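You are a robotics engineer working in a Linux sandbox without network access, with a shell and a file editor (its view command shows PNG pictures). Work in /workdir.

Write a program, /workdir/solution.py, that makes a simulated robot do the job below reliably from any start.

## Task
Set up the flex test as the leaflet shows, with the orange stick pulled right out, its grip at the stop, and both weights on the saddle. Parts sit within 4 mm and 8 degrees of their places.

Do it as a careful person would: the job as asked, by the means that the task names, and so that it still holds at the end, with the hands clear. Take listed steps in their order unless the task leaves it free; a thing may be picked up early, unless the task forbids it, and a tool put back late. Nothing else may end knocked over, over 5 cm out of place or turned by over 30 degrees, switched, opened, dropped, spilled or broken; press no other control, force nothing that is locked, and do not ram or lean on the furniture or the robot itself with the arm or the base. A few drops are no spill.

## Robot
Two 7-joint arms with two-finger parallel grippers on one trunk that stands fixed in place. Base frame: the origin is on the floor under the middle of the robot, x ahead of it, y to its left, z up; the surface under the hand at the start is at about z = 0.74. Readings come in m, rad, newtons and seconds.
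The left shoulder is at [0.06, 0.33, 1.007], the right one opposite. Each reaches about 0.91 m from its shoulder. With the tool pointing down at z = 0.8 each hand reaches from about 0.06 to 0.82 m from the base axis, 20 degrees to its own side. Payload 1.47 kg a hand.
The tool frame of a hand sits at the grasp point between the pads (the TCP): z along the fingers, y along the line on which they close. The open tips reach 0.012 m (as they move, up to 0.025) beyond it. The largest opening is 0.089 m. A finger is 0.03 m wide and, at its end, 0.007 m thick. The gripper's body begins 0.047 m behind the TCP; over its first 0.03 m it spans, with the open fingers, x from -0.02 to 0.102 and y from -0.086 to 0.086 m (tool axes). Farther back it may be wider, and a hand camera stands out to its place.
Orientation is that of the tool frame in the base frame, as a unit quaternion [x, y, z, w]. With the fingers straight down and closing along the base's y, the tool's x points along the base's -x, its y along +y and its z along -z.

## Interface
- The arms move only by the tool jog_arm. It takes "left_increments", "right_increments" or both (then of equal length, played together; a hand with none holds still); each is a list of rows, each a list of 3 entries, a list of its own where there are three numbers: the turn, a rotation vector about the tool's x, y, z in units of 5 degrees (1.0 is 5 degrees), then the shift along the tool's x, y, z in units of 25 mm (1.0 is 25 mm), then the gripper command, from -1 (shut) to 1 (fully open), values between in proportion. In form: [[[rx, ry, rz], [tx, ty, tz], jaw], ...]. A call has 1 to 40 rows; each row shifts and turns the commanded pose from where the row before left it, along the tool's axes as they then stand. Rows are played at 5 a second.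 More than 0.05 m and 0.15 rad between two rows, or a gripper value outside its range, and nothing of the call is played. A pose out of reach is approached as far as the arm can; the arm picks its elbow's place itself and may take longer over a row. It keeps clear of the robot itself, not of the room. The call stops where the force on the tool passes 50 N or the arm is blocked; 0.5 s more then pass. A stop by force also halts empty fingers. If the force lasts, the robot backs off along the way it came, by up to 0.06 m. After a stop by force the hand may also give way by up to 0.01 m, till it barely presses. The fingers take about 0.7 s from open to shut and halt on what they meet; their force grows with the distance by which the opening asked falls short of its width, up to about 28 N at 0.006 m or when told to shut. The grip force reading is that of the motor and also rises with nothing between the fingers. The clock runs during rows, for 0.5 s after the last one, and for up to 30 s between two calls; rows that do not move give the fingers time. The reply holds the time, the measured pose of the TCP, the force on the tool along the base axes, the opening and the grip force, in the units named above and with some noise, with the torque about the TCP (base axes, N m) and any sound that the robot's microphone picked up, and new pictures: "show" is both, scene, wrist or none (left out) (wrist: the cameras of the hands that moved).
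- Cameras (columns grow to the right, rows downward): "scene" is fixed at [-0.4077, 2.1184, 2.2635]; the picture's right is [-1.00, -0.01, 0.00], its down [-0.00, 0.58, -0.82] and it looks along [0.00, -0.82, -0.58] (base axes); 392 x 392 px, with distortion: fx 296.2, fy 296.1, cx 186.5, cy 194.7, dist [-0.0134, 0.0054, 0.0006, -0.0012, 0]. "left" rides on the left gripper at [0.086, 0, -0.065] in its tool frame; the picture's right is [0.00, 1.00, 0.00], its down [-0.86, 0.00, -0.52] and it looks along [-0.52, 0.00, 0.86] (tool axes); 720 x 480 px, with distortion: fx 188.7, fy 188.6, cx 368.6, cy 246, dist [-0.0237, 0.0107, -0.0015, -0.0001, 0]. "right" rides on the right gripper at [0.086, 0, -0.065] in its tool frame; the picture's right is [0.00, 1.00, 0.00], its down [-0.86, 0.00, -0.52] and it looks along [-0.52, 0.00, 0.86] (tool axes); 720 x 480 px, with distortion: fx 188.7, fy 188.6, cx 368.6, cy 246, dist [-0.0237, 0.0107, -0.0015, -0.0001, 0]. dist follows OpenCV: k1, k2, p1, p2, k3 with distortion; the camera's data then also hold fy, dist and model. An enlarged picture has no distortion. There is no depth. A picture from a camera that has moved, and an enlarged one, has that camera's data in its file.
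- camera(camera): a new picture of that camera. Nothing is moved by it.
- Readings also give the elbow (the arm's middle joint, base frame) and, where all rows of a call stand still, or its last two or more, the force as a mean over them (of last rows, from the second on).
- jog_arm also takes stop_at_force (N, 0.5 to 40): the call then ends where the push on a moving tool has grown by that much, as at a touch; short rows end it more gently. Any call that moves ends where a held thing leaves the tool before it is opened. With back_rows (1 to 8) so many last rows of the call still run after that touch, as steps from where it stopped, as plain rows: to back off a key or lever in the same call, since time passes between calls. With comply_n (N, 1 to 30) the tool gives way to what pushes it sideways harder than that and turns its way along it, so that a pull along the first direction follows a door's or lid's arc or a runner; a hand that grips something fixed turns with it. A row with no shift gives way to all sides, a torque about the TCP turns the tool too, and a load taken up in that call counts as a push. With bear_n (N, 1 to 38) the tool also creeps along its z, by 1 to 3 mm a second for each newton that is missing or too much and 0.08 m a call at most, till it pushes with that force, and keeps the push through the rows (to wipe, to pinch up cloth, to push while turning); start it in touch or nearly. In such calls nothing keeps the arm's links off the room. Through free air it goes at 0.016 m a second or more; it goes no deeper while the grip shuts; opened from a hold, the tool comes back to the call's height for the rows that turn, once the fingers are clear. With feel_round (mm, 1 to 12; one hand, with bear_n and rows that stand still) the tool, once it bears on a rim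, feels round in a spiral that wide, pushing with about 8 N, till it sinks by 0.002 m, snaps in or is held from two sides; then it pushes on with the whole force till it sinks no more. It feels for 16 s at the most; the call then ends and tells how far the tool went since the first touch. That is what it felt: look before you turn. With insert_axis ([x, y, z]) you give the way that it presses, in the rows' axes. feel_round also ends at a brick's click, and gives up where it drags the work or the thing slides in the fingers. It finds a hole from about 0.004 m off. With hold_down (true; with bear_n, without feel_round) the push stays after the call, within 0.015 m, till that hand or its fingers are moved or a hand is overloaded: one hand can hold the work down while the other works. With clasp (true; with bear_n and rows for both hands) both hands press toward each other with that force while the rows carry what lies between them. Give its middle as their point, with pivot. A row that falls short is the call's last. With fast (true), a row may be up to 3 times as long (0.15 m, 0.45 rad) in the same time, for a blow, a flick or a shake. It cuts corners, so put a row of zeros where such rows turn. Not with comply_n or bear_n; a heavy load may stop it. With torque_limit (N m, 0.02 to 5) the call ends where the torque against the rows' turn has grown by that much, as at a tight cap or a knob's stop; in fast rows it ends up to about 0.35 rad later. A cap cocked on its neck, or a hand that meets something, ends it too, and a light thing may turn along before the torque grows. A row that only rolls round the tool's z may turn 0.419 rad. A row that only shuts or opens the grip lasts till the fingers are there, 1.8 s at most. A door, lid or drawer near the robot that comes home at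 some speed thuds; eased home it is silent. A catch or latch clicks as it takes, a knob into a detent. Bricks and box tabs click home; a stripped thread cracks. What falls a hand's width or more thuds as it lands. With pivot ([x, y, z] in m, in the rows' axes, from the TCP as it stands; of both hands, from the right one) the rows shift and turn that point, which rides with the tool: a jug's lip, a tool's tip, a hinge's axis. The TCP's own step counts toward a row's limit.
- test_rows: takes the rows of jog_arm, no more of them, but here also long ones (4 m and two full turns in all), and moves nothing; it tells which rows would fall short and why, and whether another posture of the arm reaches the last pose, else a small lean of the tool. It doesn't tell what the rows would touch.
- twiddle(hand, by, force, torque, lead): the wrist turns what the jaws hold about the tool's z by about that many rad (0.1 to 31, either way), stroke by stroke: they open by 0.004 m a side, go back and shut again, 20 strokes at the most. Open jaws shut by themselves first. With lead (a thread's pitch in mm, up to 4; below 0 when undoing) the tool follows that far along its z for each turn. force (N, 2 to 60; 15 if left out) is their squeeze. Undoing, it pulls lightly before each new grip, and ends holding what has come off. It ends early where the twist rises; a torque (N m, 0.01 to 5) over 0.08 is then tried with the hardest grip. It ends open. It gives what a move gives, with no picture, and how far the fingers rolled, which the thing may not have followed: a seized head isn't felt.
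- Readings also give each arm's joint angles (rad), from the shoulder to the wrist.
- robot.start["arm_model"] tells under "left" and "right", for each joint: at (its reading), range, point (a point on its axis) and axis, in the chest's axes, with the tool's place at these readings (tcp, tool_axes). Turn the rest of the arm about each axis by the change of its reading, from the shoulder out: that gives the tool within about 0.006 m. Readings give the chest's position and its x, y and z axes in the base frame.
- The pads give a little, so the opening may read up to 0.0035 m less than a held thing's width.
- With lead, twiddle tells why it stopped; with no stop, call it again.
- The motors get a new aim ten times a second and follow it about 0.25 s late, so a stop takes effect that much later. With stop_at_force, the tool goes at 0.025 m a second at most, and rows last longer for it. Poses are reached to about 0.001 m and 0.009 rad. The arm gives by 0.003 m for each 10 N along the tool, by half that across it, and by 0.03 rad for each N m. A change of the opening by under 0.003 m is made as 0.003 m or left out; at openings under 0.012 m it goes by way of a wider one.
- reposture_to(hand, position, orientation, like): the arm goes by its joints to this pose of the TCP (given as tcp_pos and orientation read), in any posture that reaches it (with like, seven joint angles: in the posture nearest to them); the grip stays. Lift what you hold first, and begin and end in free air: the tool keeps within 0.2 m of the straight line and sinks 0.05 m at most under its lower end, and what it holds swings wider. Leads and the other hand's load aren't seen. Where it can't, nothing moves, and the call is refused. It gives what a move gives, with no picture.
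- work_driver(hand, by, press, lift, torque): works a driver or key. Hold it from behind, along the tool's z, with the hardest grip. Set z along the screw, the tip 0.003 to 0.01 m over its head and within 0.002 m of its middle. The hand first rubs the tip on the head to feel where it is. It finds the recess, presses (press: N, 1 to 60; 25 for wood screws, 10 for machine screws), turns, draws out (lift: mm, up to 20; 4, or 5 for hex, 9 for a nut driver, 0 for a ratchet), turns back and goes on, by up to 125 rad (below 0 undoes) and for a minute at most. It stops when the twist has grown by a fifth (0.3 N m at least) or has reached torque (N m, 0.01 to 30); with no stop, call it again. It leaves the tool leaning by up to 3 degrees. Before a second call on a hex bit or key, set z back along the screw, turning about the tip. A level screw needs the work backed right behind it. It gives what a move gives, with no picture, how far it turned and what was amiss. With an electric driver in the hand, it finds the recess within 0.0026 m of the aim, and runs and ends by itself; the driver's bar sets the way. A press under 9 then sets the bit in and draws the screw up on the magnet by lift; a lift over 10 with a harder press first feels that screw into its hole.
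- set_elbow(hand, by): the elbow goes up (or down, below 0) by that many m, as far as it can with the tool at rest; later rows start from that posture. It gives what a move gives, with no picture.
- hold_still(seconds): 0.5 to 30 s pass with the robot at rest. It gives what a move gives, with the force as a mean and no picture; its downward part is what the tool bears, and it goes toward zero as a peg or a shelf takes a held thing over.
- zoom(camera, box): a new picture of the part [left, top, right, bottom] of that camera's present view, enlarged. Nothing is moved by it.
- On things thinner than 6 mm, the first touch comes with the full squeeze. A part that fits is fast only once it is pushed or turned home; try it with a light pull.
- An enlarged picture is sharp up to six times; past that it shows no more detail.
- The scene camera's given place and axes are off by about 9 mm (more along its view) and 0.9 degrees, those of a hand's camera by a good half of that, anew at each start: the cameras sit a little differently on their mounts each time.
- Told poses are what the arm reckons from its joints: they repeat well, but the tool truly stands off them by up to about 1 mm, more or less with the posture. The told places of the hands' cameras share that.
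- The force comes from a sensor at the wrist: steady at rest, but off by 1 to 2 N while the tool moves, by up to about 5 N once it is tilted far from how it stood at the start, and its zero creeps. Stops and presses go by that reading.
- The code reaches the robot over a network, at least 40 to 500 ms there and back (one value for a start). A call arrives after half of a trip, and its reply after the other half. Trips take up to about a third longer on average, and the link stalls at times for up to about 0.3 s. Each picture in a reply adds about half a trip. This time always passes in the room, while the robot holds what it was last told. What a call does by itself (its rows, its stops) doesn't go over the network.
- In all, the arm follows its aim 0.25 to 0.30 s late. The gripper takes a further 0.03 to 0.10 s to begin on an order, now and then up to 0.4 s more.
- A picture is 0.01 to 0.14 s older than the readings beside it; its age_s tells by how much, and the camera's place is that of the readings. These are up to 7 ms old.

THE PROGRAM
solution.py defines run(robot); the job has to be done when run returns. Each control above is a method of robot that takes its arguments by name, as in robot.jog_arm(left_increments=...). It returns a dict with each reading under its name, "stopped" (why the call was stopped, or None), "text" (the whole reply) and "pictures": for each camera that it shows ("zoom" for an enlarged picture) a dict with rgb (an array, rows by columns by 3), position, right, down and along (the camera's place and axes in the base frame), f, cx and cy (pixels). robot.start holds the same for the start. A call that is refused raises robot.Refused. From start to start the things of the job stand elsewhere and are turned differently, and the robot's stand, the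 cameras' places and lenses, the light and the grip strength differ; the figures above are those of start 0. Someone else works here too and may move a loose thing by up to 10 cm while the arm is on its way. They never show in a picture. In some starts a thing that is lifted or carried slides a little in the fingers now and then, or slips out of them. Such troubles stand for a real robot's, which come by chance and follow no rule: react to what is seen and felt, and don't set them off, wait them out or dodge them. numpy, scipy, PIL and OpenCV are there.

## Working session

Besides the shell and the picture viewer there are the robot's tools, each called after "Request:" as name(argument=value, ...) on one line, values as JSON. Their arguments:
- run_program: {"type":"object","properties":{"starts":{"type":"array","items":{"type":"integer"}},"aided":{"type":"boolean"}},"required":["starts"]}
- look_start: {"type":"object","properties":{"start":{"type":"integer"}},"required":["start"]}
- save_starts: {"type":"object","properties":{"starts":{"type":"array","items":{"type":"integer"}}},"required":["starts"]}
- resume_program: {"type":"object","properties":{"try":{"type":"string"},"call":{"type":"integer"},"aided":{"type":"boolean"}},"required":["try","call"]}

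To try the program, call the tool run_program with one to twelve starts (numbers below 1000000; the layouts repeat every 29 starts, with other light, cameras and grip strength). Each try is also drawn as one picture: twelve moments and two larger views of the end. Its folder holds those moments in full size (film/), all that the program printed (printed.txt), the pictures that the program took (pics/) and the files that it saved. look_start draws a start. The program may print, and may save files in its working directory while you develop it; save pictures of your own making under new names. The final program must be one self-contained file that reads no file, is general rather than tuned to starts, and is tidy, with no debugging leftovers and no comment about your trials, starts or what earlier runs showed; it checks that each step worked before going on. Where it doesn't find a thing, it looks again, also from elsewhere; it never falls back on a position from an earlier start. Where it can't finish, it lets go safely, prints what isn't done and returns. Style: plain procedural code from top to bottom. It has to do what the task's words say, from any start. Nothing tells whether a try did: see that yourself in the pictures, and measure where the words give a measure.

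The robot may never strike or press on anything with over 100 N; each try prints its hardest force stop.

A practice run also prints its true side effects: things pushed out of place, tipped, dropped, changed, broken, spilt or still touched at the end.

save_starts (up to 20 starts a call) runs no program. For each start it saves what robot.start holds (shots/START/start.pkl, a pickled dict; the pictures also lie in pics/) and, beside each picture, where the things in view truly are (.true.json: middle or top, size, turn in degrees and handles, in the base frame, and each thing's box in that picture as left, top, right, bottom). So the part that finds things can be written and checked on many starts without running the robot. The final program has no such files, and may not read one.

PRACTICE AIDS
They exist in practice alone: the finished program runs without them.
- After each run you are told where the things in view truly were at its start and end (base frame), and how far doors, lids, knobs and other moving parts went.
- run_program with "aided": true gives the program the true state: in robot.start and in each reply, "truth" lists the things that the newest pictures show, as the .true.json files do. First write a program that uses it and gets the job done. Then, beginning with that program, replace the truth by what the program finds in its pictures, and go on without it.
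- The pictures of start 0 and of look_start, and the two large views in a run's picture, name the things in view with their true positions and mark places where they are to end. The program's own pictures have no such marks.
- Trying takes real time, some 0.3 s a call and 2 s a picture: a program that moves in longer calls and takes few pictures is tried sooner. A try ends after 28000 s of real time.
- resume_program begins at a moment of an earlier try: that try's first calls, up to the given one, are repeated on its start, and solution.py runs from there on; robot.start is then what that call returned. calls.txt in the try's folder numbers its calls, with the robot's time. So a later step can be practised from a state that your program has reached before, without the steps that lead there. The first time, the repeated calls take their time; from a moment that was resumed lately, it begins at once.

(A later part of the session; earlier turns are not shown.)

```bash
cd /workdir && cat src/e_plan.py src/f_find.py
```

```text
# ---------------------------------------------------------------- keeping clear of things

PARKED = {"left": hand_pose((0.36, 0.58, 1.04), 150), "right": hand_pose((0.36, -0.52, 1.04), -150)}
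PARKED_JOINTS = [0.1, -0.5, -0.6, 2.15, -0.3, 1.36, -0.9]


def held_by(hand):
    return next((name for name, thing in world.items() if thing["hand"] == hand), None)


def clearance(shape, pose, names):
    gaps = [gap_between(shape, pose, world[name]["shape"], world[name]["pose"])
            for name in names if name in world and world[name]["hand"] is None]
    return min(gaps + [1.0])


def height_over_table(shape, pose):
    return apply(pose, surface_points(shape))[:, 2].min() - TABLE


def room_on_the_way(hand, pose, floor):
    """The room around a hand and its load at a pose, and over a level so high above the table."""
    movers = [(hand_shape(max(jaws[hand], opening(hand))), pose)]
    if held_by(hand):
        load = world[held_by(hand)]
        movers.append((load["shape"], pose @ load["pose"]))
    return min(min(clearance(*mover, world), height_over_table(*mover) - floor) for mover in movers)


def at_height(pose, z):
    return shift(z=max(z - pose[2, 3], 0)) @ pose


def route(hand, goal, margin, pivot=(0, 0, 0), lift=0):
    """A path up, across and down to goal, as low as leaves room on the way."""
    start, best = tool(hand), (-1, None)
    inward = shift(*(SHOULDER[hand] - (start[:3, 3] + goal[:3, 3]) / 2) * (0.25, 0.25, 0))
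    floor = 0.055 * (np.linalg.norm(start[:2, 3] - goal[:2, 3]) > 0.03)
    easy = max(0.64, arm_stretch(hand, start), arm_stretch(hand, goal))
    for z in np.arange(min(start[2, 3] + lift, goal[2, 3] + lift, 1.15), 1.16, 0.02):
        first, last = at_height(start, z), at_height(goal, z)
        for goals in ([first, last], [first, inward @ first, inward @ last, last]):
            across = path_through(hand, goals, pivot=pivot)[len(path_through(hand, [first])) - 1:]
            room = min(room_on_the_way(hand, pose, floor) for pose in across[::2] + [last])
            strain = max(max(arm_stretch(hand, pose) for pose in across) - easy, 0)
            best = max(best, (min(room, margin) - strain, goals), key=lambda entry: entry[0])
        if best[0] >= margin:
            break
    return path_through(hand, best[1] + [goal], pivot=pivot) + [goal]


def travel(hand, goal, margin=0.018, pivot=(0, 0, 0)):
    """Takes a hand to goal, higher up where the arm needs it; an empty hand may unwind at its parking place first."""
    stopped = "out of reach"
    for lift, afresh in ((0, False), (0.07, False), (0.14, False), (0, True), (0.1, False)):
        if afresh and not held_by(hand):
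            park(hand)
        path = route(hand, goal, margin, pivot, lift)
        if can_follow(hand, path):
            stopped = follow(hand, path)
            break
    check_grip(hand)
    if stopped or np.linalg.norm(tool(hand)[:3, 3] - goal[:3, 3]) > 0.01:
        raise Trouble(f"the {hand} hand did not get through ({stopped})")


def park(hand):
    """Takes a hand out of the way and unwinds its arm there."""
    goal = PARKED[hand]
    if np.linalg.norm(tool(hand)[:3, 3] - goal[:3, 3]) > 0.02:
        if follow(hand, route(hand, goal, 0.04)):
            raise Trouble(f"the {hand} hand met something on its way aside")
    if np.abs(np.array(state[hand + "_joint angles"]) - PARKED_JOINTS).max() > 0.5:
        call("reposture_to", hand=hand, position=goal[:3, 3].tolist(), like=PARKED_JOINTS,
             orientation=Rotation.from_matrix(goal[:3, :3]).as_quat().tolist())


def unwind(hand):
    if np.abs(state[hand + "_joint angles"][0:3:2]).max() > 1.4:
        park(hand)


def check_grip(hand):
    """Notices when the load has left the jaws, or when they have closed on a thinner piece of it."""
    name = held_by(hand)
    if name and opening(hand) < world[name]["width"] - 0.005:
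        set_jaws(hand, 0)
        world[name]["width"] = opening(hand)
        if opening(hand) < 0.004:
            del world[name]
        raise Trouble(f"the {name} slipped in the {hand} hand")


# ---------------------------------------------------------------- choosing hand and hold

def grasps(name):
    """Ways to hold a part: the tool's pose in the part's frame, the width gripped and a cost."""
    found, toppled = [], slope(world[name]["pose"]) > 35
    for yaw, width, low, high, cost in KIT[name]["holds"]:
        if toppled:
            ways = [(pitch, level, depth, (13 - depth) / 5) for pitch in range(-180, 180, 12) for depth in (3, 8, 13)
                    for level in low + (high - low) * spread(high - low, 12)]
        else:
            ways = []
            for pitch in (0, 12, -12, 24, -24):
                lean = np.radians(abs(pitch))
                tips = low + 10 * np.sin(lean) + 5 * (1 - np.cos(lean))
                ways.append((pitch, (tips + high) / 2, (high - tips) / 2 / np.cos(lean), (pitch / 20) ** 2))
        for pitch, level, depth, extra in ways:
            pose = shift(z=level * MM) @ spin(Z, yaw) @ DOWN @ spin(Y, pitch) @ shift(z=depth * MM - finger_tip(width * MM))
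            if not toppled or gap_between(hand_shape(width * MM + JAW_ROOM), pose, KIT[name]["shape"], np.eye(4)) > MM:
                found.append({"pose": pose, "width": width * MM, "cost": cost + extra})
    return found


def pose_cost(hand, pose, width, name, hover):
    """How awkward it is for a hand to stand at pose, its jaws just clear of width; infinite where it cannot."""
    above = shift(z=hover) @ pose
    if pose[2, 2] > -0.35 or not (within_reach(hand, pose) and within_reach(hand, above)):
        return np.inf
    shape, lifted = hand_shape(width + JAW_ROOM), shift(z=0.004) @ pose
    under = min(clearance(shape, lifted, ("board", "bed")), height_over_table(shape, lifted))
    beside = clearance(shape, lifted, set(world) - {name, "board", "bed", "leaflet"})
    beside = min(beside, clearance(shape, pose, ["leaflet"]) - 0.008)
    if under < 0.004 or beside < 0.002:
        return np.inf
    stretch = max(arm_stretch(hand, pose), arm_stretch(hand, above))
    return (max(0.007 - under, 0) / 0.002 + (max(0.012 - beside, 0) / 0.006) ** 2 + (max(stretch - 0.6, 0) / 0.03) ** 2
            + (wrist_roll(hand, pose) / 170) ** 6)


def best_turn(hand, name, part_pose, grasp, hover):
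    """Of a part's like poses, the one that suits a hand with this grasp best, with its cost."""
    poses = [part_pose @ spin(Z, turn) for turn in KIT[name]["turns"]]
    costs = [pose_cost(hand, pose @ grasp["pose"], grasp["width"], name, hover) for pose in poses]
    return min(costs), poses[np.argmin(costs)]


def free_spot(name):
    """A bare place on the table that both hands reach with ease."""
    spots = [shift(x, y, TABLE) for x in np.arange(0.3, 0.5, 0.02) for y in np.arange(-0.12, 0.2, 0.02)]
    room = [min(clearance(WEIGHT["shape"], spot, set(world) - {name}), 0.08)
            - 0.1 * np.linalg.norm(spot[:2, 3] - (0.42, 0.03)) for spot in spots]
    return spots[np.argmax(room)][:3, 3]


def standing(hand, name, grasp, spot):
    """How a part so held is best put down at a spot, as nearly upright as the hand allows: the cost and its pose."""
    options = []
    for tilt in sorted(range(-104, 105, 8), key=abs):
        for yaw in range(0, 360, 45):
            pose = lying(name, spin(Z, yaw) @ spin(grasp["pose"][:3, 1], tilt), spot, TABLE)
            lean = 180 - slope(pose @ grasp["pose"])
            options.append((pose_cost(hand, pose @ grasp["pose"], grasp["width"], name, 0.05)
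                            + abs(tilt) / 8 + (lean / 45) ** 2, pose))
        if min(cost for cost, _ in options) < abs(tilt) / 8 + 1:
            break
    return min(options, key=lambda option: option[0])


def plan_pick(name):
    """The hand and grasp for a part; if none also serves at its seat, one that serves to move it or stand it up."""
    plans, spot = [], free_spot(name)
    for hand, grasp in itertools.product(SIDE, grasps(name)):
        cost, pose = best_turn(hand, name, world[name]["pose"], grasp, PICK_HOVER)
        cost += grasp["cost"] + setbacks[name, hand] * (0.6 + 0.4 * np.sin(len(plans) + setbacks[name, hand]))
        if np.isfinite(cost):
            seat_cost = best_turn(hand, name, seat_of(name)[0], grasp, 0.06)[0]
            direct = seat_cost < RELAY_COST and slope(world[name]["pose"]) <= 35
            plans.append({"hand": hand, "grasp": grasp, "tool": pose @ grasp["pose"], "direct": direct,
                          "cost": cost + (seat_cost if direct else RELAY_COST + standing(hand, name, grasp, spot)[0])})
    if not any(np.isfinite(plan["cost"]) for plan in plans):
        raise Trouble(f"no hand can get at the {name}")
    return min(plans, key=lambda plan: plan["cost"])


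# ---------------------------------------------------------------- finding things

VIEWS = {"left": [hand_pose((0.52, 0.24, 1.08), 3), hand_pose((0.5, 0.42, 1.05), 75), hand_pose((0.5, 0.2, 1.05), 180),
                  hand_pose((0.62, 0.3, 1.02), 20)],
         "right": [hand_pose((0.52, -0.17, 1.08), 3), hand_pose((0.52, -0.2, 1.05), -80),
                   hand_pose((0.55, -0.2, 1.05), -180), hand_pose((0.66, -0.2, 1.0), -10)]}
BED_PLAY = (6, 6, 1.5, 0.15, 0.15, 2)


def around(place, radius):
    return place + radius * np.vstack([np.eye(3), -np.eye(3)]) * (1, 1, 0.6)


def overview(hand, view):
    travel(hand, VIEWS[hand][view], margin=0.04)
    shot = shoot(hand)
    if hand not in table_colour:
        learn_table_colour(shot)
    return shot


def brightness(shot):
    """The picture's brightness, without the fingers and what is known to stand on the table."""
    image = blurred(shot, 1.2).mean(2)
    for thing in [own_hand(shot)] + [world[name] for name in ["bed"] if name in world]:
        image[cv2.dilate(silhouette(shot, thing, thing["shape"]["corners"]), np.ones((5, 5))) > 0] = np.nan
    return image


def note_bed(bed):
    """Takes a new pose of the bed, and with it of what is mounted on it."""
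    world["bed"], link["bed was at"] = bed, [bed["pose"]]
    for name in mounted:
        world[name]["pose"] = stick_seat() if name == "stick" else seat_of(name)[0]


def find_bed(wide):
    poses = scan(wide, brightness(wide), rectangle_rim(500, 100, BED_TOP), (0.36, 0.84), (-0.2, 0.5), range(-180, 0, 3))
    for pose in link.get("bed was at", []) + poses[:4]:
        shot = shoot_at(wide["hand"], outline_of(new_thing(BED, pose)))
        starts = [pose @ spin(Z, turn) @ shift(x * MM) for turn in (0, 180) for x in (0, -6, 6, -12, 12)]
        score, bed = best_fit([shot], BED, starts, BED_PLAY, screens_for("bed", wide["hand"]), (20, 12, 6, 3))
        if score > 0.68:
            note_bed(bed)
            return


def find_leaflet(wide):
    rim = [[(x, y, max(0, 1.78 * x)) for x in (8, -8)] for y in range(-200, 201, 20)]
    rim += [[(x, side * (210 + out), 1.78 * x) for out in (-8, 8)] for x in range(10, 140, 15) for side in (-1, 1)]
    leaflet = new_thing(leaflet_shape(), scan(wide, brightness(wide), rim, (0.55, 0.95), (-0.2, 0.5), range(-42, 43, 3))[0])
    fit([wide], [(leaflet, (15, 15, 1, 0.3, 0.3, 5))], reaches=(8, 6, 4, 3))
    if agreement([wide], leaflet)[0] > 0.6:
        world["leaflet"] = leaflet


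def find_board(wide):
    wood = colour_mask(wide, "wood").astype(np.float32)
    board = new_thing(board_shape(300, 160),
                      scan(wide, wood, rectangle_rim(300, 160, 9), (0.36, 0.84), (-0.4, 0.15), range(-90, 90, 4))[0])
    shot = shoot_at(wide["hand"], outline_of(board))
    fit([shot], [(board, (10, 10, 0.3, 0.1, 0.1, 5))], reaches=(24, 12, 6, 3))
    if agreement([shot], board)[0] > 0.6:
        world["board"] = board


def look_at(hand, name, place):
    """Takes an enlarged picture of a place and notes the thing if it is there."""
    if name == "stick":
        score, thing = recognise_stick(shoot_at(hand, around(place, 0.17) * (1, 1, 0) + Z * place), place)
    else:
        score, thing = recognise_part(shoot_at(hand, around(place, 0.06)), name, place)
    if score > 0.6:
        world[name] = thing
    return score > 0.6


def find_loose(wide, name):
    return any(look_at(wide["hand"], name, place) for place in patches(wide, name)[:4])


def find(names):
    """Looks for things from one view after another till all are found."""
    finders = {"bed": find_bed, "leaflet": find_leaflet, "board": find_board}
    for hand in SIDE:
        if tool(hand)[2, 3] < TABLE + 0.24:
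            park(hand)
    for name in names:
        world.pop(name, None)
    for view, hand in itertools.product(range(4), SIDE):
        usual = ("bed", "leaflet", "stick")
        wanted = [name for name in names if name not in world and (view or hand == "right" or name in usual)]
        if wanted:
            if view or tool(OTHER[hand])[1, 3] * SIDE[hand] > -0.15:
                park(OTHER[hand])
            wide = overview(hand, view)
            for name in wanted:
                finders[name](wide) if name in finders else find_loose(wide, name)
    missing = [name for name in names if name not in world and name not in ("leaflet", "board")]
    if missing:
        raise Trouble("not found: " + ", ".join(missing))


def refit_bed(hand, x):
    """Fits the bed afresh, above all around x (mm along it), from where the hand is."""
    pose = world["bed"]["pose"]
    near = [(x + dx, y, z) for dx in (-40, 40) for y in (-52, 52) for z in (BED_TOP, POST_TOP if x == POSTS else PIN_TOP)]
    shots = [shoot_at(hand, apply(pose, np.array(near) * MM)), shoot(hand)]
    starts = [(0, 0, 0), (-5, 0, 0), (5, 0, 0), *itertools.product((-3, 3), (-2, 2), (-2, 2))]
    score, bed = best_fit(shots, BED, [pose @ shift(*np.array(start) * MM) for start in starts], BED_PLAY,
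                          screens_for("bed", hand))
    if score < 0.68:
        raise Trouble("the bed is not where it was")
    note_bed(bed)
```

```bash
cd /workdir && cat src/g_parts.py
```

```text
# ---------------------------------------------------------------- picking up and putting down

def seat_of(name):
    """Where a part belongs, and how far over that it first meets its pins."""
    x, z, entry = SEATS[name]
    return world["bed"]["pose"] @ shift(x * MM, 0, z * MM), entry * MM


def pose_of(name):
    thing = world[name]
    return tool(thing["hand"]) @ thing["pose"] if thing["hand"] else thing["pose"]


def place_of(name):
    return apply(pose_of(name), middle_of(world[name]["shape"]))


def creep(hand, goal, force, stride=0.001, **options):
    """Moves straight towards goal till something is felt; tells whether it was."""
    stopped = follow(hand, path_through(hand, [goal], stride, short_way=True), stop_at_force=force, **options)
    check_grip(hand)
    return bool(stopped)


def settle_at(hand, goal):
    """Moves to goal and corrects what the readings show to be left."""
    for _ in range(3):
        stopped = move(hand, goal, stride=0.005, stop_at_force=5)
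        check_grip(hand)
        if stopped:
            raise Trouble(f"the {hand} hand met something")
        left = untwist(inverse(tool(hand)) @ goal)
        if np.linalg.norm(left[:2]) < 0.7 * MM and np.linalg.norm(left[3:]) < 0.01:
            return


def reach_down(hand, goal, name):
    if creep(hand, shift(z=0.004) @ goal, 5, stride=0.003):
        raise Trouble(f"the fingers met something beside the {name}")
    if creep(hand, goal, 4):
        move(hand, shift(z=0.001) @ tool(hand))


def close_on(hand, name, width):
    """Shuts the jaws on a thing that lies between them and takes it as held."""
    set_jaws(hand, 0)
    if not -0.005 < opening(hand) - width < 0.003:
        raise Trouble(f"the jaws did not close on the {name} as expected")
    pose = inverse(tool(hand)) @ world[name]["pose"]
    world[name] = dict(world[name], pose=pose, hand=hand, width=opening(hand))


def let_go(hand, rise=0.07):
    name = held_by(hand)
    if name:
        world[name] = dict(world[name], pose=pose_of(name), hand=None)
    set_jaws(hand, min(opening(hand) + JAW_ROOM, MAX_OPENING))
    move(hand, shift(z=rise) @ tool(hand), stride=0.012)


def pick(name):
    """Picks a part up after a last look from just over it; gives the plan that it followed."""
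    plan = plan_pick(name)
    for _ in range(4):
        hand = link["working"] = plan["hand"]
        park(OTHER[hand])
        unwind(hand)
        jaws[hand] = plan["grasp"]["width"] + JAW_ROOM
        travel(hand, shift(z=PICK_HOVER) @ plan["tool"])
        if not look_at(hand, name, place_of(name)) and not find_loose(shoot(hand), name):
            raise Trouble(f"the {name} is not where it was")
        plan = plan_pick(name)
        if plan["hand"] == hand and np.linalg.norm(plan["tool"][:2, 3] - tool(hand)[:2, 3]) < 0.03:
            break
    else:
        raise Trouble(f"the {name} gives no steady picture")
    jaws[hand] = plan["grasp"]["width"] + JAW_ROOM
    travel(hand, shift(z=PICK_HOVER) @ plan["tool"])
    reach_down(hand, plan["tool"], name)
    close_on(hand, name, plan["grasp"]["width"])
    move(hand, shift(z=0.03) @ tool(hand), stride=0.006)
    check_grip(hand)
    return plan


def look_in_hand(hand):
    """Finds how the part sits between the fingers, where it may have slid or swung."""
    name = held_by(hand)
    held, pads = world[name], shift(z=finger_tip(opening(hand)) - 0.01)
    shot = shoot_at(hand, np.vstack([outline_of(dict(held, pose=pose_of(name))), around(place_of(name), 0.035)]))
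    best = (0, None)
    for across, along, swings, tries in (([0], (0, 3, 6), [0], 3),
                                         (range(-12, 13, 3), range(-3, 19, 3), range(-12, 13, 6), 30),
                                         (range(-12, 13, 4), range(-4, 21, 4), range(-72, 73, 8), 60)):
        guesses = [dict(held, pose=shift(x * MM, 0, z * MM) @ pads @ spin(Y, swing) @ inverse(pads) @ held["pose"])
                   for x, z, swing in itertools.product(across, along, swings)]
        best = max(best, recognise(shot, name, guesses, (3, 3, 3, 4, 4, 3), tries=tries), key=lambda entry: entry[0])
        if best[0] > 0.8:
            break
    if best[0] < 0.6:
        raise Trouble(f"the {name} cannot be made out between the fingers")
    world[name] = best[1]


def present_grasp(hand):
    held = world[held_by(hand)]
    return {"pose": inverse(held["pose"]), "width": held["width"]}


def put_down(hand, pose):
    """Takes the load to a pose on the table, lowers it till it touches and lets go."""
    goal = pose @ present_grasp(hand)["pose"]
    travel(hand, shift(z=0.05) @ goal, margin=0.03)
    creep(hand, shift(z=-0.02) @ goal, 3, stride=0.002)
    let_go(hand)


def set_aside(hand):
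    name = held_by(hand)
    cost, pose = standing(hand, name, present_grasp(hand), free_spot(name))
    if not np.isfinite(cost):
        raise Trouble(f"the {name} cannot be put down as it is held")
    put_down(hand, pose)
    if not look_at(hand, name, place_of(name)):
        find([name])


def height_over(hand, goal):
    """How high the held part is over its goal; a look tells whether it has slid in the fingers."""
    name = held_by(hand)
    before, was = world[name], place_of(name)
    look_in_hand(hand)
    if np.linalg.norm(place_of(name) - was) < 0.003:
        world[name] = before
    return pose_of(name)[2, 3] - goal[2, 3]


def press_home(hand, goal, entry):
    """Lowers the held part onto its pins; where it lands on them, lifts it and tries a little aside."""
    untried = [np.zeros(3)] + [apply(spin(Z, angle), X * radius * MM)
                               for radius, first in ((1.2, 0), (2.3, 30)) for angle in range(first, 360, 60)]
    hint = np.zeros(3)
    while untried:
        aside = untried.pop(int(np.argmin([np.linalg.norm(spot - hint) + np.linalg.norm(spot) / 2 for spot in untried])))
        settle_at(hand, shift(*aside + Z * (entry + 0.003)) @ goal @ present_grasp(hand)["pose"])
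        at_rest, left = np.array(state[hand + "_force"]), entry + 0.003
        for _ in range(3):
            creep(hand, shift(z=-left - 0.005) @ tool(hand), 10, comply_n=1.5)
            push = (np.array(state[hand + "_force"]) - at_rest) * (1, 1, 0)
            before, left = left, height_over(hand, goal)
            if left < 0.003:
                return True
            if left > entry - 0.006 or before - left < 0.001:
                break
        hint = aside + unit(push) * 1.2 * MM * (np.linalg.norm(push) > 0.6)
        move(hand, shift(z=entry + 0.003 - left) @ tool(hand), stride=0.005)
        check_grip(hand)
    return False


def seat_part(hand):
    """Brings the held part over its pins, lines it up by sight and puts it on."""
    name = held_by(hand)
    seat, entry = seat_of(name)
    cost, goal = best_turn(hand, name, seat, present_grasp(hand), entry + 0.02)
    if not np.isfinite(cost):
        return False
    turn = inverse(seat) @ goal
    for _ in range(2):
        travel(hand, shift(z=entry + 0.025) @ seat_of(name)[0] @ turn @ present_grasp(hand)["pose"])
        look_in_hand(hand)
        refit_bed(hand, SEATS[name][0])
        goal = seat_of(name)[0] @ turn
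        if not np.isfinite(pose_cost(hand, goal @ present_grasp(hand)["pose"], world[name]["width"], name, 0.02)):
            return False
        settle_at(hand, shift(z=entry + 0.01) @ goal @ present_grasp(hand)["pose"])
        look_in_hand(hand)
        if press_home(hand, goal, entry):
            let_go(hand, rise=entry + 0.04)
            return True
    return False


def is_seated(hand, name):
    """Looks whether the part is in its place."""
    world[name] = new_thing(KIT[name]["shape"], seat_of(name)[0])
    refit_bed(hand, SEATS[name][0])
    del world[name]
    seat, screens = seat_of(name)[0], screens_for(name, hand)
    part = new_thing(KIT[name]["shape"], seat)
    shot = shoot_at(hand, np.vstack([outline_of(part), around(apply(seat, middle_of(part["shape"])), 0.04)]))
    fit([shot], [(part, (2, 2, 3, 2, 2, 2))], screens=screens, reaches=(20, 12, 6, 3))
    coloured = colour_mask(shot, part["shape"]["colours"][0])[silhouette(shot, part) > 0].mean()
    error = untwist(inverse(seat) @ part["pose"])
    if (coloured > 0.35 and agreement([shot], part, screens)[0] > 0.55 and np.linalg.norm(error[:2]) < 0.003
            and abs(error[2]) < 0.004 and np.linalg.norm(error[3:]) < np.radians(5)):
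        world[name] = part
    return name in world


def mount_part(name):
    for _ in range(5):
        plan = pick(name)
        hand = plan["hand"]
        look_in_hand(hand)
        if plan["direct"] and seat_part(hand):
            if is_seated(hand, name):
                return
            raise Trouble(f"the {name} does not look seated")
        set_aside(hand)
    raise Trouble(f"the {name} could not be brought to its place")
```

```bash
cd /workdir && cat src/h_stick.py src/i_main.py dev/hooks.py dev/none.py dev/fault.py dev/sum.sh dev/f.sh
```

```text
# ---------------------------------------------------------------- the stick

STATION = shift(0.36, 0.33, TABLE + 0.07) @ spin(Z, -90)


def stick_grasp(along, pitch, depth):
    """The tool's pose in the stick's frame: so far along it, the camera toward its tip and raised by pitch."""
    return shift(along * MM) @ spin(Z, 180) @ DOWN @ spin(Y, pitch) @ shift(z=depth * MM - finger_tip(TUBE))


def cap_grasp():
    return stick_grasp(252 + sum(world["stick"]["drawn"]), -25, 16)


def stick_seat():
    return world["bed"]["pose"] @ shift((STOP_FACE - BUTT) * MM, 0, STICK_AXIS * MM)


def along_stick(*stations):
    return apply(pose_of("stick"), np.outer(stations, X) * MM)


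def level_stick(pose):
    """The same stick with its z axis as near to upright as it goes."""
    aside = unit(np.cross(Z, pose[:3, 0]))
    return frame(pose[:3, 3], np.column_stack([pose[:3, 0], aside, np.cross(pose[:3, 0], aside)]))


def drawn_out(shot, pose):
    """How far the middle and the tip section are out (mm), from the black collars along the stick."""
    along = np.arange(180, 530, 0.5)
    eye = apply(inverse(pose), camera_pose(shot)[:3, 3])
    toward = unit(eye * (0, 1, 1))
    lines = [along[:, None] * X + 6 * toward + aside * np.cross(X, toward) for aside in (-4.5, -2, 0, 2, 4.5)]
    light = blurred(shot, 0.7).max(2)
    light[silhouette(shot, own_hand(shot)) > 0] = np.nan
    light = sample(light, project(shot, apply(pose, np.array(lines) * MM)))
    light = (light.mean(0) + light.max(0)) / 2
    collar = np.sort(light[(along > 197) & (along < 223)])[12]
    total = np.cumsum(np.nan_to_num(np.clip((collar + 0.45 - light) / 0.2, -1, 1)))
    first, middle, tip = np.meshgrid(np.arange(-6, 6.1, 0.5), *[np.arange(0, TRAVEL + 6, 0.5)] * 2, indexing="ij")
    stretches = [(203, 217, first, 1), (218, 232, first + middle, 1), (233, 260, first + middle + tip, 1),
                 (261, 269, first + middle + tip, -1)]
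    score = sum(dark * (np.interp(end + moved, along, total) - np.interp(start + moved, along, total))
                for start, end, moved, dark in stretches)
    if score.max() < 75:
        raise Trouble("the stick's collars cannot be made out")
    best = score > score.max() - 0.5
    return middle[best].mean(), tip[best].mean()


def note_sections(drawn):
    drawn = tuple(np.clip(drawn, 0, TRAVEL))
    world["stick"].update(shape=stick_shape(*drawn), drawn=drawn)


def right_out():
    return min(world["stick"]["drawn"]) > TRAVEL - 2.5


def survey_stick():
    """Finds the pose and the length of the lying stick from two places over it."""
    def view(aside):
        middle = along_stick(170)[0] + 0.2 * Z
        poses = [hand_pose(middle, bearing(pose_of("stick")[:3, 0]) + turn) @ shift(aside - 0.086) for turn in (90, -90)]
        return min(poses, key=lambda pose: (not within_reach("left", pose), arm_stretch("left", pose)))

    park("right")
    unwind("left")
    jaws["left"] = MAX_OPENING
    for _ in range(3):
        travel("left", view(-0.04))
        if not look_at("left", "stick", along_stick(60)[0]) and not find_loose(shoot("left"), "stick"):
            raise Trouble("the stick is not where it was")
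        if np.linalg.norm((view(-0.04) - tool("left"))[:3, 3]) < 0.03:
            break
    shots = [shoot_at("left", along_stick(-20, 230))]
    move("left", tool("left") @ shift(0.09))
    shots.append(shoot_at("left", along_stick(-20, 230)))
    stick, screens = world["stick"], screens_for("stick", "left")
    fit(shots, [(stick, (5, 5, 15, 0.01, 5, 5))], screens=screens, reaches=(30, 20, 12, 6, 3))
    if agreement(shots, stick, screens)[0] < 0.6:
        raise Trouble("the stick gives no steady picture")
    shots.append(shoot_at("left", along_stick(180, 520)))
    note_sections(drawn_out(shots[-1], stick["pose"]))
    fit(shots, [(stick, (1, 1, 2, 0.01, 1, 1))], screens=screens, reaches=(6, 3))
    stick["pose"] = shift(z=max(TABLE + HANDLE / 2 - along_stick(100)[0, 2], 0)) @ level_stick(stick["pose"])


def roll_stick_clear():
    """Presses the shut fingers on the handle and rolls the stick toward the side that has more room."""
    stick, others = world["stick"], set(world) - {"stick"}
    side = max((1, -1), key=lambda side: clearance(stick["shape"], stick["pose"] @ shift(y=side * 0.03), others))
    way = stick["pose"][:3, 1] * side
    place = along_stick(60)[0] + (HANDLE / 2 + finger_tip(0)) * Z - 0.008 * way
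    cost, goal = min(((pose_cost("left", pose, -JAW_ROOM, "stick", 0.03), pose)
                      for pose in (hand_pose(place, bearing(way) + turn) for turn in (0, 180))), key=lambda way: way[0])
    if np.isfinite(cost):
        jaws["left"] = 0
        travel("left", shift(z=0.03) @ goal)
        if creep("left", shift(z=-0.006) @ goal, 3):
            move("left", shift(*way * 0.035) @ tool("left"), stride=0.002, bear_n=4)


def take_stick():
    """Takes the stick by its tube or handle with the left hand, leaving room at the cap for the right one."""
    holds, hand = [], hand_shape(0.04)
    for along, pitch, depth in itertools.product((148, 138, 165, 180, 100), (35, 20, 10, 0), (15, 11, 8, 5.5)):
        grasp, width = stick_grasp(along, pitch, depth), TUBE if along > 120 else HANDLE
        if gap_between(hand, grasp, hand, cap_grasp()) > 0.018:
            cost = pose_cost("left", pose_of("stick") @ grasp, width, "stick", PICK_HOVER)
            cost += pose_cost("left", stick_seat() @ shift(0.01) @ grasp, width, "stick", 0)
            holds.append((cost + abs(along - 148) / 20 + (35 - pitch) / 20 + (15 - depth) / 3, grasp, width))
    cost, grasp, width = min(holds, key=lambda hold: hold[0])
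    if not np.isfinite(cost):
        roll_stick_clear()
        raise Trouble("the fingers found no room beside the stick")
    jaws["left"] = width + JAW_ROOM
    travel("left", shift(z=PICK_HOVER) @ pose_of("stick") @ grasp)
    reach_down("left", pose_of("stick") @ grasp, "stick")
    close_on("left", "stick", width)


def put_stick_down():
    stick = world["stick"]
    poses = [shift(x, z=TABLE + HANDLE / 2 - STATION[2, 3]) @ STATION for x in (0, -0.02, 0.02, -0.04, -0.06, -0.08)]
    put_down("left", max(poses, key=lambda pose: min(clearance(stick["shape"], pose, world), 0.04)))


def look_at_held_stick():
    """Finds how the stick sits between the fingers, where it may have slid or swung."""
    held = world["stick"]
    shot = shoot_at("left", along_stick(60, 280))
    pads = shot["tool"] @ shift(z=finger_tip(opening("left")) - 0.01)
    for slides, sinks, swings in (((0, -6, 6, -12, 12), (0, -5), [0]),
                                  (range(-30, 31, 6), (0, -5, -10, 5), range(-12, 13, 4))):
        poses = [pads @ spin(Y, swing) @ inverse(pads) @ shot["tool"] @ held["pose"] @ shift(x * MM, 0, z * MM)
                 for x, z, swing in itertools.product(slides, sinks, swings)]
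        score, stick = best_fit([shot], held["shape"], poses, (3, 0.5, 3, 0.01, 0.3, 0.3), screens_for("stick", "left"))
        if score > 0.75:
            break
    if score < 0.6:
        raise Trouble("the stick cannot be made out between the fingers")
    held["pose"] = inverse(shot["tool"]) @ stick["pose"]


def stick_from_right(start, end):
    """An enlarged picture of the held stick from the right camera, and the stick's pose in it."""
    shot = shoot_at("right", along_stick(start, end), least=200)
    starts = [pose_of("stick") @ shift(y=aside * MM) for aside in (0, -3, 3, -6, 6)]
    left_hand = new_thing(hand_shape(opening("left")), tool("left"))
    stick = best_fit([shot], world["stick"]["shape"], starts, (2, 3, 2, 0.01, 0.5, 0.5), [left_hand])[1]
    return shot, level_stick(stick["pose"])


def pull_out():
    """The left hand holds the stick in front of the robot, and the right hand draws it out by its cap."""
    travel("left", STATION @ inverse(world["stick"]["pose"]))
    for force in (12, 18, 24, 30):
        look_at_held_stick()
        move("left", STATION @ inverse(world["stick"]["pose"]), stride=0.01)
        out = sum(world["stick"]["drawn"])
        jaws["right"] = 0.04
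        travel("right", level_stick(pose_of("stick")) @ shift(0.03, 0, 0.06) @ cap_grasp())
        stick = stick_from_right(180, 270 + out)[1]
        if creep("right", stick @ cap_grasp(), 5, stride=0.003):
            raise Trouble("the right hand met something beside the stick")
        set_jaws("right", 0)
        start, way = tool("right"), stick[:3, 0] * MM
        creep("right", shift(*way * (2 * TRAVEL - out + 15)) @ start, force, stride=0.007)
        set_jaws("right", 0.04)
        move("right", shift(z=0.05) @ tool("right"))
        check_grip("left")
        note_sections((TRAVEL, TRAVEL))
        look_at_held_stick()
        travel("right", level_stick(pose_of("stick")) @ shift(z=0.14) @ stick_grasp(400, 0, 0))
        note_sections(drawn_out(*stick_from_right(190, 520)))
        if right_out():
            park("right")
            return
    raise Trouble("the stick would not come right out")


def lay_stick():
    """Lowers the stick between the posts, tip first so that it levels itself, and draws it back to the stop."""
    def holding(x, z):
        pose = stick_seat() @ shift((x + 57) * MM, 0, z * MM) @ spin(Y, 1.2) @ shift(-57 * MM)
        return pose @ inverse(world["stick"]["pose"])

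    travel("left", holding(10, 88), pivot=apply(world["stick"]["pose"], (0.25, 0, 0)))
    for z in (32, 14):
        look_at_held_stick()
        refit_bed("left", POSTS)
        settle_at("left", holding(10, z))
    if not creep("left", holding(10, -10), 5):
        raise Trouble("the stick did not meet the rests")
    if tool("left")[2, 3] > holding(10, 7)[2, 3]:
        raise Trouble("the stick met something over the rests")
    move("left", shift(z=0.003) @ tool("left"))
    way = stick_seat()[:3, 0] * MM
    if not creep("left", shift(*way * -20) @ tool("left"), 2.5, stride=0.0005):
        raise Trouble("the stick's butt did not meet the stop")
    creep("left", shift(*way * 0.3 - 0.008 * Z) @ tool("left"), 3)
    let_go("left", rise=0.1)


def stick_is_laid():
    """Looks whether the stick lies right out in both rests, and slides it to the stop if there is a gap."""
    for _ in range(3):
        survey_stick()
        seen = pose_of("stick")
        refit_bed("left", GRIP_PINS)
        butt, tip = apply(inverse(stick_seat()) @ seen, [(0, 0, 0), (0.45, 0, 0)]) / MM
        if not right_out() or max(abs(butt[1]), abs(tip[1])) > 3 or max(abs(butt[2]), abs(tip[2])) > 6 or butt[0] > 25:
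            return False
        if butt[0] < 2.5:
            return True
        world["stick"]["pose"] = seen
        take_stick()
        creep("left", shift(*stick_seat()[:3, 0] * -(butt[0] + 0.5) * MM) @ tool("left"), 7)
        let_go("left", rise=0.1)
    return False


def mount_stick():
    survey_stick()
    take_stick()
    move("left", shift(z=0.04) @ tool("left"), stride=0.006)
    check_grip("left")
    if not right_out():
        pull_out()
    lay_stick()
    if not stick_is_laid():
        raise Trouble("the stick does not lie as it should")


# ---------------------------------------------------------------- the job

STEPS = ["grip rest", "tip rest", "stick", "saddle", "first weight", "second weight"]


def wake(robot):
    link["robot"] = robot
    state.update({key: value for key, value in robot.start.items() if key != "pictures"})
    link["wide"] = {hand: new_shot(robot.start["pictures"][hand], hand, opening(hand)) for hand in SIDE}
    for hand in SIDE:
        mounts[hand], bias[hand], jaws[hand] = {"pose": np.eye(4)}, np.zeros(3), MAX_OPENING
        for view in range(4):
            if calibrate(hand):
                break
            travel(hand, VIEWS[hand][view])
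            link["wide"][hand] = shoot(hand)
        else:
            raise Trouble(f"the {hand} camera does not show its fingers")


def empty_hands():
    """Puts down whatever the hands hold and lifts them clear."""
    for hand in sorted(SIDE, key=lambda hand: held_by(hand) is not None):
        try:
            if held_by(hand):
                put_stick_down() if held_by(hand) == "stick" else set_aside(hand)
        except (Trouble, link["robot"].Refused) as trouble:
            print("While putting down:", trouble)
        if held_by(hand):
            follow(hand, path_through(hand, [shift(z=TABLE - tool(hand)[2, 3]) @ tool(hand)], 0.003, short_way=True),
                   stop_at_force=3)
        if tool(hand)[2, 3] < TABLE + 0.2:
            let_go(hand)


def in_place(name):
    """Looks whether a step that met trouble has come out right all the same."""
    if name == "stick":
        find(["stick"])
        return np.linalg.norm((pose_of("stick") - stick_seat())[:3, 3]) < 0.03 and stick_is_laid()
    seat = seat_of(name)[0]
    views = [(hand, hand_pose(seat[:3, 3] + 0.13 * Z, heading(hand, seat[:3, 3]) + 150 * SIDE[hand]) @ shift(-0.04))
             for hand in SIDE]
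    hand, view = min(views, key=lambda entry: arm_stretch(*entry))
    park(OTHER[hand])
    jaws[hand] = MAX_OPENING
    travel(hand, view)
    return is_seated(hand, name)


def carry_out(name):
    """Does one step; after trouble it empties the hands, looks at everything afresh and tries again."""
    for attempt in range(10):
        try:
            if attempt:
                empty_hands()
                find(["bed"])
                if in_place(name):
                    return
            if attempt or "bed" not in world:
                find([other for other in ["bed", "leaflet", "board"] if other not in world] + STEPS[len(mounted):])
            return mount_stick() if name == "stick" else mount_part(name)
        except (Trouble, link["robot"].Refused) as trouble:
            print(f"Trouble with the {name}: {trouble}")
            setbacks[name, link.get("working")] += 1
    raise Trouble(f"gave up on the {name}")


def run(robot):
    try:
        wake(robot)
        for name in STEPS:
            carry_out(name)
            mounted.append(name)
        if not stick_is_laid():
            mounted.remove("stick")
    except (Trouble, robot.Refused) as trouble:
        print("Stopping:", trouble)
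    try:
        empty_hands()
        for hand in SIDE:
            park(hand)
    except (Trouble, robot.Refused) as trouble:
        print("The hands may not be clear:", trouble)
    undone = [name for name in STEPS if name not in mounted]
    print("Not in place: " + ", ".join(undone) if undone else "The flex test is set up.")


# ==== dev hooks
import sys as _sys, pickle as _pk, os as _os, time as _time
np.set_printoptions(precision=2, suppress=True, linewidth=170)
_n = [0]
def log(*a):
    with open('log.txt', 'a') as f: print(f"[{state.get('t')} #{_n[0]}]", *a, file=f)
_call = call
def call(control, **kw):
    r = _call(control, **kw); _n[0] += 1
    if r.get('truth'): link['truth'] = r['truth']
    if control == 'reposture_to': log('REPOSTURE',kw['hand'],np.degrees(r[kw['hand']+'_joint angles']).round(),r['stopped'],r[kw['hand']+'_tcp_pos'])
    if control == 'jog_arm':
        h = 'left' if 'left_increments' in kw else 'right'
        log('  jog', h, len(kw[h + '_increments']), {k: v for k, v in kw.items() if 'incr' not in k}, r[h + '_tcp_pos'], 'F', r[h + '_force'], 'J', np.degrees(r[h + '_joint angles']).round().astype(int), 'w', r[h + '_gripper_width'], r[h + '_grip_force'], (r['stopped'] or '').replace('the force on the tool changed by as much as was asked','TOUCH').split('; the commanded')[0],
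            ' '.join(l for l in r['text'].split('\n') if not l.startswith(('left_', 'right_', 't:', 'chest', 'stopped')) and 'joints allow' not in l)[:300])
    return r
_shoot = shoot
def shoot(hand, box=None):
    s = _shoot(hand, box); s['n'] = _n[0]; s['mount'] = mounts[hand]['pose']
    d = {k: v for k, v in s.items() if k != 'rgb'}
    d['world'] = {n: {k: v for k, v in t.items() if k != 'shape'} for n, t in world.items()}; d['table_colour'] = dict(table_colour); d['mounted']=list(mounted); d['mounts']={h:m['pose'] for h,m in mounts.items()}; d['truth'] = link.get('truth')
    _pk.dump(d, open(f'shot{_n[0]:03d}.pkl', 'wb'))
    cv2.imwrite(f'shot{_n[0]:03d}.jpg', s['rgb'][:, :, ::-1], [cv2.IMWRITE_JPEG_QUALITY, 96, cv2.IMWRITE_JPEG_SAMPLING_FACTOR, cv2.IMWRITE_JPEG_SAMPLING_FACTOR_444])
    return s
def six(T): return untwist(T) * [1e3, 1e3, 1e3, 57.296, 57.296, 57.296]
_TN={'grip rest':'grip rest','tip rest':'tip rest','saddle':'load saddle','first weight':'disc weight','second weight':'disc weight','bed':'flex test bed','stick':'orange test stick'}
def vs_truth(name):
    if name not in world or name not in _TN: return ''
    P=pose_of(name); c=apply(P,{'bed':(0,0,.057),'stick':(.1085,0,0)}.get(name,middle_of(world[name]['shape'])))
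    ts=[t for t in link.get('truth',[]) if t['name']==_TN[name]]
    me=f"at {(c*1e3).round(1)} yaw {bearing(P[:,0]):.1f} tilt {slope(P):.1f}"
    if not ts: return me
    t=min(ts,key=lambda t:np.linalg.norm(c-t['centre']))
    return me+f" | err {((c-t['centre'])*1e3).round(1)} tyaw {t.get('yaw')} ttilt {t.get('tilt')}"
def _wrap(fn,after):
    f=globals()[fn]
    def g(*a,**k):
        t0=_time.time()
        try: r=f(*a,**k)
        except Trouble as e:
            if not hasattr(e,'seen'): e.seen=1; log('TROUBLE in',fn,e)
            raise
        m=after(r,*a,**k)
        if m is not None: log(fn,m,f'({_time.time()-t0:.1f}s)')
        return r
    globals()[fn]=g
_wrap('calibrate',lambda r,h:f"{h} {r} {six(mounts[h]['pose'])}")
_wrap('recognise',lambda r,s,n,g,*a,**k:f"   {n} n={len(g)} score {r[0]:.2f}")
_wrap('best_fit',lambda r,*a:f"   score {r[0]:.2f}")
_wrap('look_at',lambda r,h,n,p:f"{h} {n} {r} {vs_truth(n)}")
_wrap('find',lambda r,n:f"{n} bed {vs_truth('bed')} known {list(world)}")
_wrap('refit_bed',lambda r,h,x:vs_truth('bed'))
_wrap('look_in_hand',lambda r,h:f"{held_by(h)} grasp {six(inverse(world[held_by(h)]['pose']) @ DOWN)} {vs_truth(held_by(h))}")
_wrap('plan_pick',lambda r,n:f"{n} {r['hand']} direct {r['direct']} cost {r['cost']:.1f} w {r['grasp']['width']:.3f} lean {180-slope(r['tool']):.0f} yaw {lean_and_yaw(r['tool'])[1]:.0f}")
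_wrap('is_seated',lambda r,h,n:f"{n} {r} {six(inverse(seat_of(n)[0])@world[n]['pose']) if n in world else ''} {vs_truth(n)}")
for _f in ('travel','pick','seat_part','set_aside','close_on','mount_part','empty_hands','park','in_place'): _wrap(_f,lambda r,*a,**k:None)
_wrap('drawn_out',lambda r,s,p:f"{np.round(r,1)} {[(t['name'][18:],t.get('slid_to') or t.get('joint') or t) for t in link.get('truth',[]) if 'section' in t['name']][:0]}")
_wrap('look_at_held_stick',lambda r:f"grasp {six(inverse(world['stick']['pose']) @ DOWN @ spin(Z,180))} pitch {np.degrees(np.arcsin(pose_of('stick')[2,0])):.2f} {vs_truth('stick')}")
_wrap('stick_from_right',lambda r,*p:f"{six(inverse(pose_of('stick'))@r[1])}")
_wrap('survey_stick',lambda r:f"{vs_truth('stick')}")
_wrap('agreement',lambda r,s,t,*a:f"   agreement {r[0]:.2f} {r[1]}" if _sys._getframe(2).f_code.co_name in ('is_seated','survey_stick') else None)
_wrap('stick_is_laid',lambda r:f"{r} {apply(inverse(stick_seat()), along_stick(0, 450)).ravel() / MM if 'stick' in world else ''}")
_wrap('height_over',lambda r,*a:f'{r*1e3:.1f}')
for _f in ('roll_stick_clear','put_down','take_stick','pull_out','lay_stick'): _wrap(_f,lambda r,*a,**k:None)
_wrap('can_follow',lambda r,h,p:None if r else f'CANNOT {h} {p[-1][:3,3]}')
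_ph=press_home
def press_home(h,home,entry):
    n=_n[0]; r=_ph(h,home,entry); log('press_home',held_by(h),h,r,'calls',_n[0]-n,'off(tool axes)',six(inverse(home@present_grasp(h)['pose'])@tool(h)),'F',state[h+'_force']); return r


# ==== fault injection: each chosen thing leaves the fingers once, after a random carried distance
_rng=np.random.default_rng()
_FAULT={}
for _k,_len,_p in (('grip rest',.62,.45),('tip rest',.35,.45),('stick',1.0,.6),('saddle',.55,.45),('first weight',.5,.3),('second weight',.55,.4)):
    if _rng.random()<_p: _FAULT[_k]=_rng.uniform(.04,_len)
_follow=follow
def follow(hand,path,**options):
    name=held_by(hand)
    if name in _FAULT and not options:
        steps=np.cumsum([np.linalg.norm((b-a)[:3,3]) for a,b in zip([tool(hand)]+path,path)])
        if steps[-1]>_FAULT[name] and jaws[hand]==0:
            i=int(np.searchsorted(steps,_FAULT.pop(name))); rows=rows_along(hand,path)[:i+2]
            for r in rows[i:]: r[2]=float(min(1,2*(opening(hand)+.008)/MAX_OPENING-1))
            rows+=[[[0,0,0],[0,0,0],rows[-1][2]]]*2
            for a in range(0,len(rows),40): call('jog_arm',**{hand+'_increments':rows[a:a+40]})
            call('jog_arm',**{hand+'_increments':[[[0,0,0],[0,0,0],-1.0]]*5})
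            log('FAULT',name,'at',place_of(name)); print('FAULT',name,place_of(name).round(3))
            return 'the held thing left the tool'
        _FAULT[name]-=steps[-1]
    return _follow(hand,path,**options)
#!/bin/bash
# sum.sh RUN: one-line-per-event summary
for d in /workdir/runs/$1*; do echo "== $(basename $d) $(grep -c . $d/calls.txt) calls; press: $(grep press_home $d/log.txt | sed -E 's/.*(left|right) (True|False) calls ([0-9]+).*/\1\2\3/; s/left/L/; s/right/R/; s/True//; s/False/!/' | tr '\n' ' ') gap: $(grep stick_is_laid $d/log.txt | sed -E 's/.*(True|False) \[ *([-0-9.]+).*/\1/' | tr '\n' ' ')"
grep -E "FAULT|TROUBLE|CANNOT|REPOSTURE|out of reach|left the tool|thud" $d/log.txt | sed -E 's/ F \[.*J \[[^]]*\]//' | cut -c1-${2:-170}; done
f () 
{ 
    awk -v a=$2 -v b=$3 '{match($0,/#[0-9]+\]/); n=substr($0,RSTART+1,RLENGTH-2)+0; if(n>=a&&n<=b) print}' runs/$1/log.txt | sed -E 's/\[[0-9.]+ #/#/; s/ \([0-9.]+s\)//; s/  +/ /g' | cut -c1-${4:-210}
}
```

```bash
cd /workdir && cat /tmp/a.py; echo ------; cat dev/lib.py; echo -----; cat dev/ed.py; echo ----; cat /tmp/i.py; echo; ls runs | tail -30
```

```text
exec(open('/workdir/dev/lib.py').read())
import re
TN={'grip rest':'grip rest','tip rest':'tip rest','saddle':'load saddle','first weight':'disc weight','second weight':'disc weight'}
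bad=0;n=0
for d in sorted(glob.glob('/workdir/runs/023*')):
    for m in re.finditer(r'#(\d+)\] look_at \w+ (.*?) True at \[(.*?)\]',open(d+'/log.txt').read()):
        k,name,p=int(m[1]),m[2],np.array(m[3].split(),float)/1e3
        if name=='stick' or k>260: continue
        s=loadn(d,k); sc,t=recognise_part(s,name,p)
        c=apply(t['pose'],middle_of(t['shape'])); tr=min([x for x in s['truth'] if x['name']==TN[name]],key=lambda x:np.linalg.norm(c-x['centre']))
        e=(c-tr['centre'])*1e3; n+=1
        if np.abs(e).max()>2.8 or abs(slope(t['pose'])-tr['tilt'])>4 or sc<.7: print(d[-7:],k,name,round(sc,2),e,round(slope(t['pose'])),tr['tilt'])
print(n)
------
import glob,pickle,json,sys,os,time
exec(''.join(open(f).read() for f in sorted(glob.glob('/workdir/src/*.py'))))
np.set_printoptions(precision=2, suppress=True, linewidth=170)
def six(T): return untwist(T) * [1e3, 1e3, 1e3, 57.296, 57.296, 57.296]
def load(d,name):
    s=pickle.load(open(f'{d}/{name}.pkl','rb')); s['rgb']=cv2.imread(f'{d}/{name}.png')[:,:,::-1].copy(); s['blurred']={}
    mounts[s['hand']]={'pose':s['mount']}
    return s
def loadn(d,n):
    s=pickle.load(open(f'{d}/shot{n:03d}.pkl','rb')); s['blurred']={}
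    s['rgb']=cv2.imread(f'{d}/shot{n:03d}.jpg')[:,:,::-1].copy()
    mounts[s['hand']]={'pose':s['mount']}; table_colour.update(s['table_colour']); world.clear()
    for k,t in s['world'].items():
        sh={'bed':BED,'leaflet':leaflet_shape(),'board':board_shape(300,160)}.get(k) or KIT[k]['shape']
        if k=='stick' and 'drawn' in t: sh=stick_shape(*t['drawn'])
        world[k]=dict(t,shape=sh)
    return s
def draw(s,things,im=None,col=(0,255,0)):
    im=s['rgb'][:,:,::-1].copy() if im is None else im
    for t in things:
        if t['hand'] not in (None,s['hand']): continue
        for p in visible_edges(s,t,things)[2]:
            cv2.circle(im,(int(round(p[0])),int(round(p[1]))),1,col,-1)
    return im
DIRS=sorted(glob.glob('/workdir/runs/008_*')+glob.glob('/workdir/runs/009_*'))
-----
def edit(p,*pairs):
    p='/workdir/'+p; s=open(p).read()
    for a,b in pairs:
        if isinstance(a,tuple):
            i=s.index(a[0]); a=s[i:s.index(a[1],i+1) if a[1] else None]
        assert a in s,(p,a); s=s.replace(a,b)
    open(p,'w').write(s)
----
exec(open('/workdir/dev/lib.py').read())
import re
n=0
for d in sorted(glob.glob('/workdir/runs/02[45]*'))[int(sys.argv[1])::2]:
    txt=open(d+'/log.txt').read(); out=[]
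    for m in list(re.finditer(r'#(\d+)\] agreement +agreement ([\d.]+) \d+ \(\S+\)\n(?!.*is_seated)',txt))[:5]:
        k=int(m[1])
        if not os.path.exists(f'{d}/shot{k-2:03d}.pkl') or os.path.exists(f'{d}/shot{k-1:03d}.pkl'): continue
        a=loadn(d,k-2); b=loadn(d,k); P=world['stick']['pose']
        tr=[t for t in b['truth'] if t['name']=='orange test stick'][0]
        starts=[P@shift(.1)@spin(Z,yaw)@shift(-.1+x*MM,0,z*MM) for x,z,yaw in itertools.product((0,-5,5),(0,-6,6),(0,-2,2))]
        sc,t=best_fit([a,b],KIT['stick']['shape'],starts,(5,5,15,.01,5,5),screens_for('stick','left'),(30,20,12,6,3))
        e=P[:3,:3].T@(apply(t['pose'],(.1085,0,0))-tr['centre'])*1e3
        out.append(f"{k}: {m[2]}>{sc:.2f} {e.round().astype(int)} y{bearing(t['pose'][:3,0])-tr['yaw']:.1f} p{np.degrees(np.arcsin(t['pose'][2,0])):.1f}")
    print(d[-7:],' | '.join(out),flush=True)

021_start5
022_start1
023_start0
023_start10
023_start11
023_start12
023_start3
023_start4
023_start6
023_start7
023_start8
023_start9
024_start0
024_start10
024_start13
024_start15
024_start21
024_start26
024_start27
024_start3
024_start6
024_start9
025_start14
025_start16
025_start17
025_start18
025_start19
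025_start20
025_start22
025_start23
```

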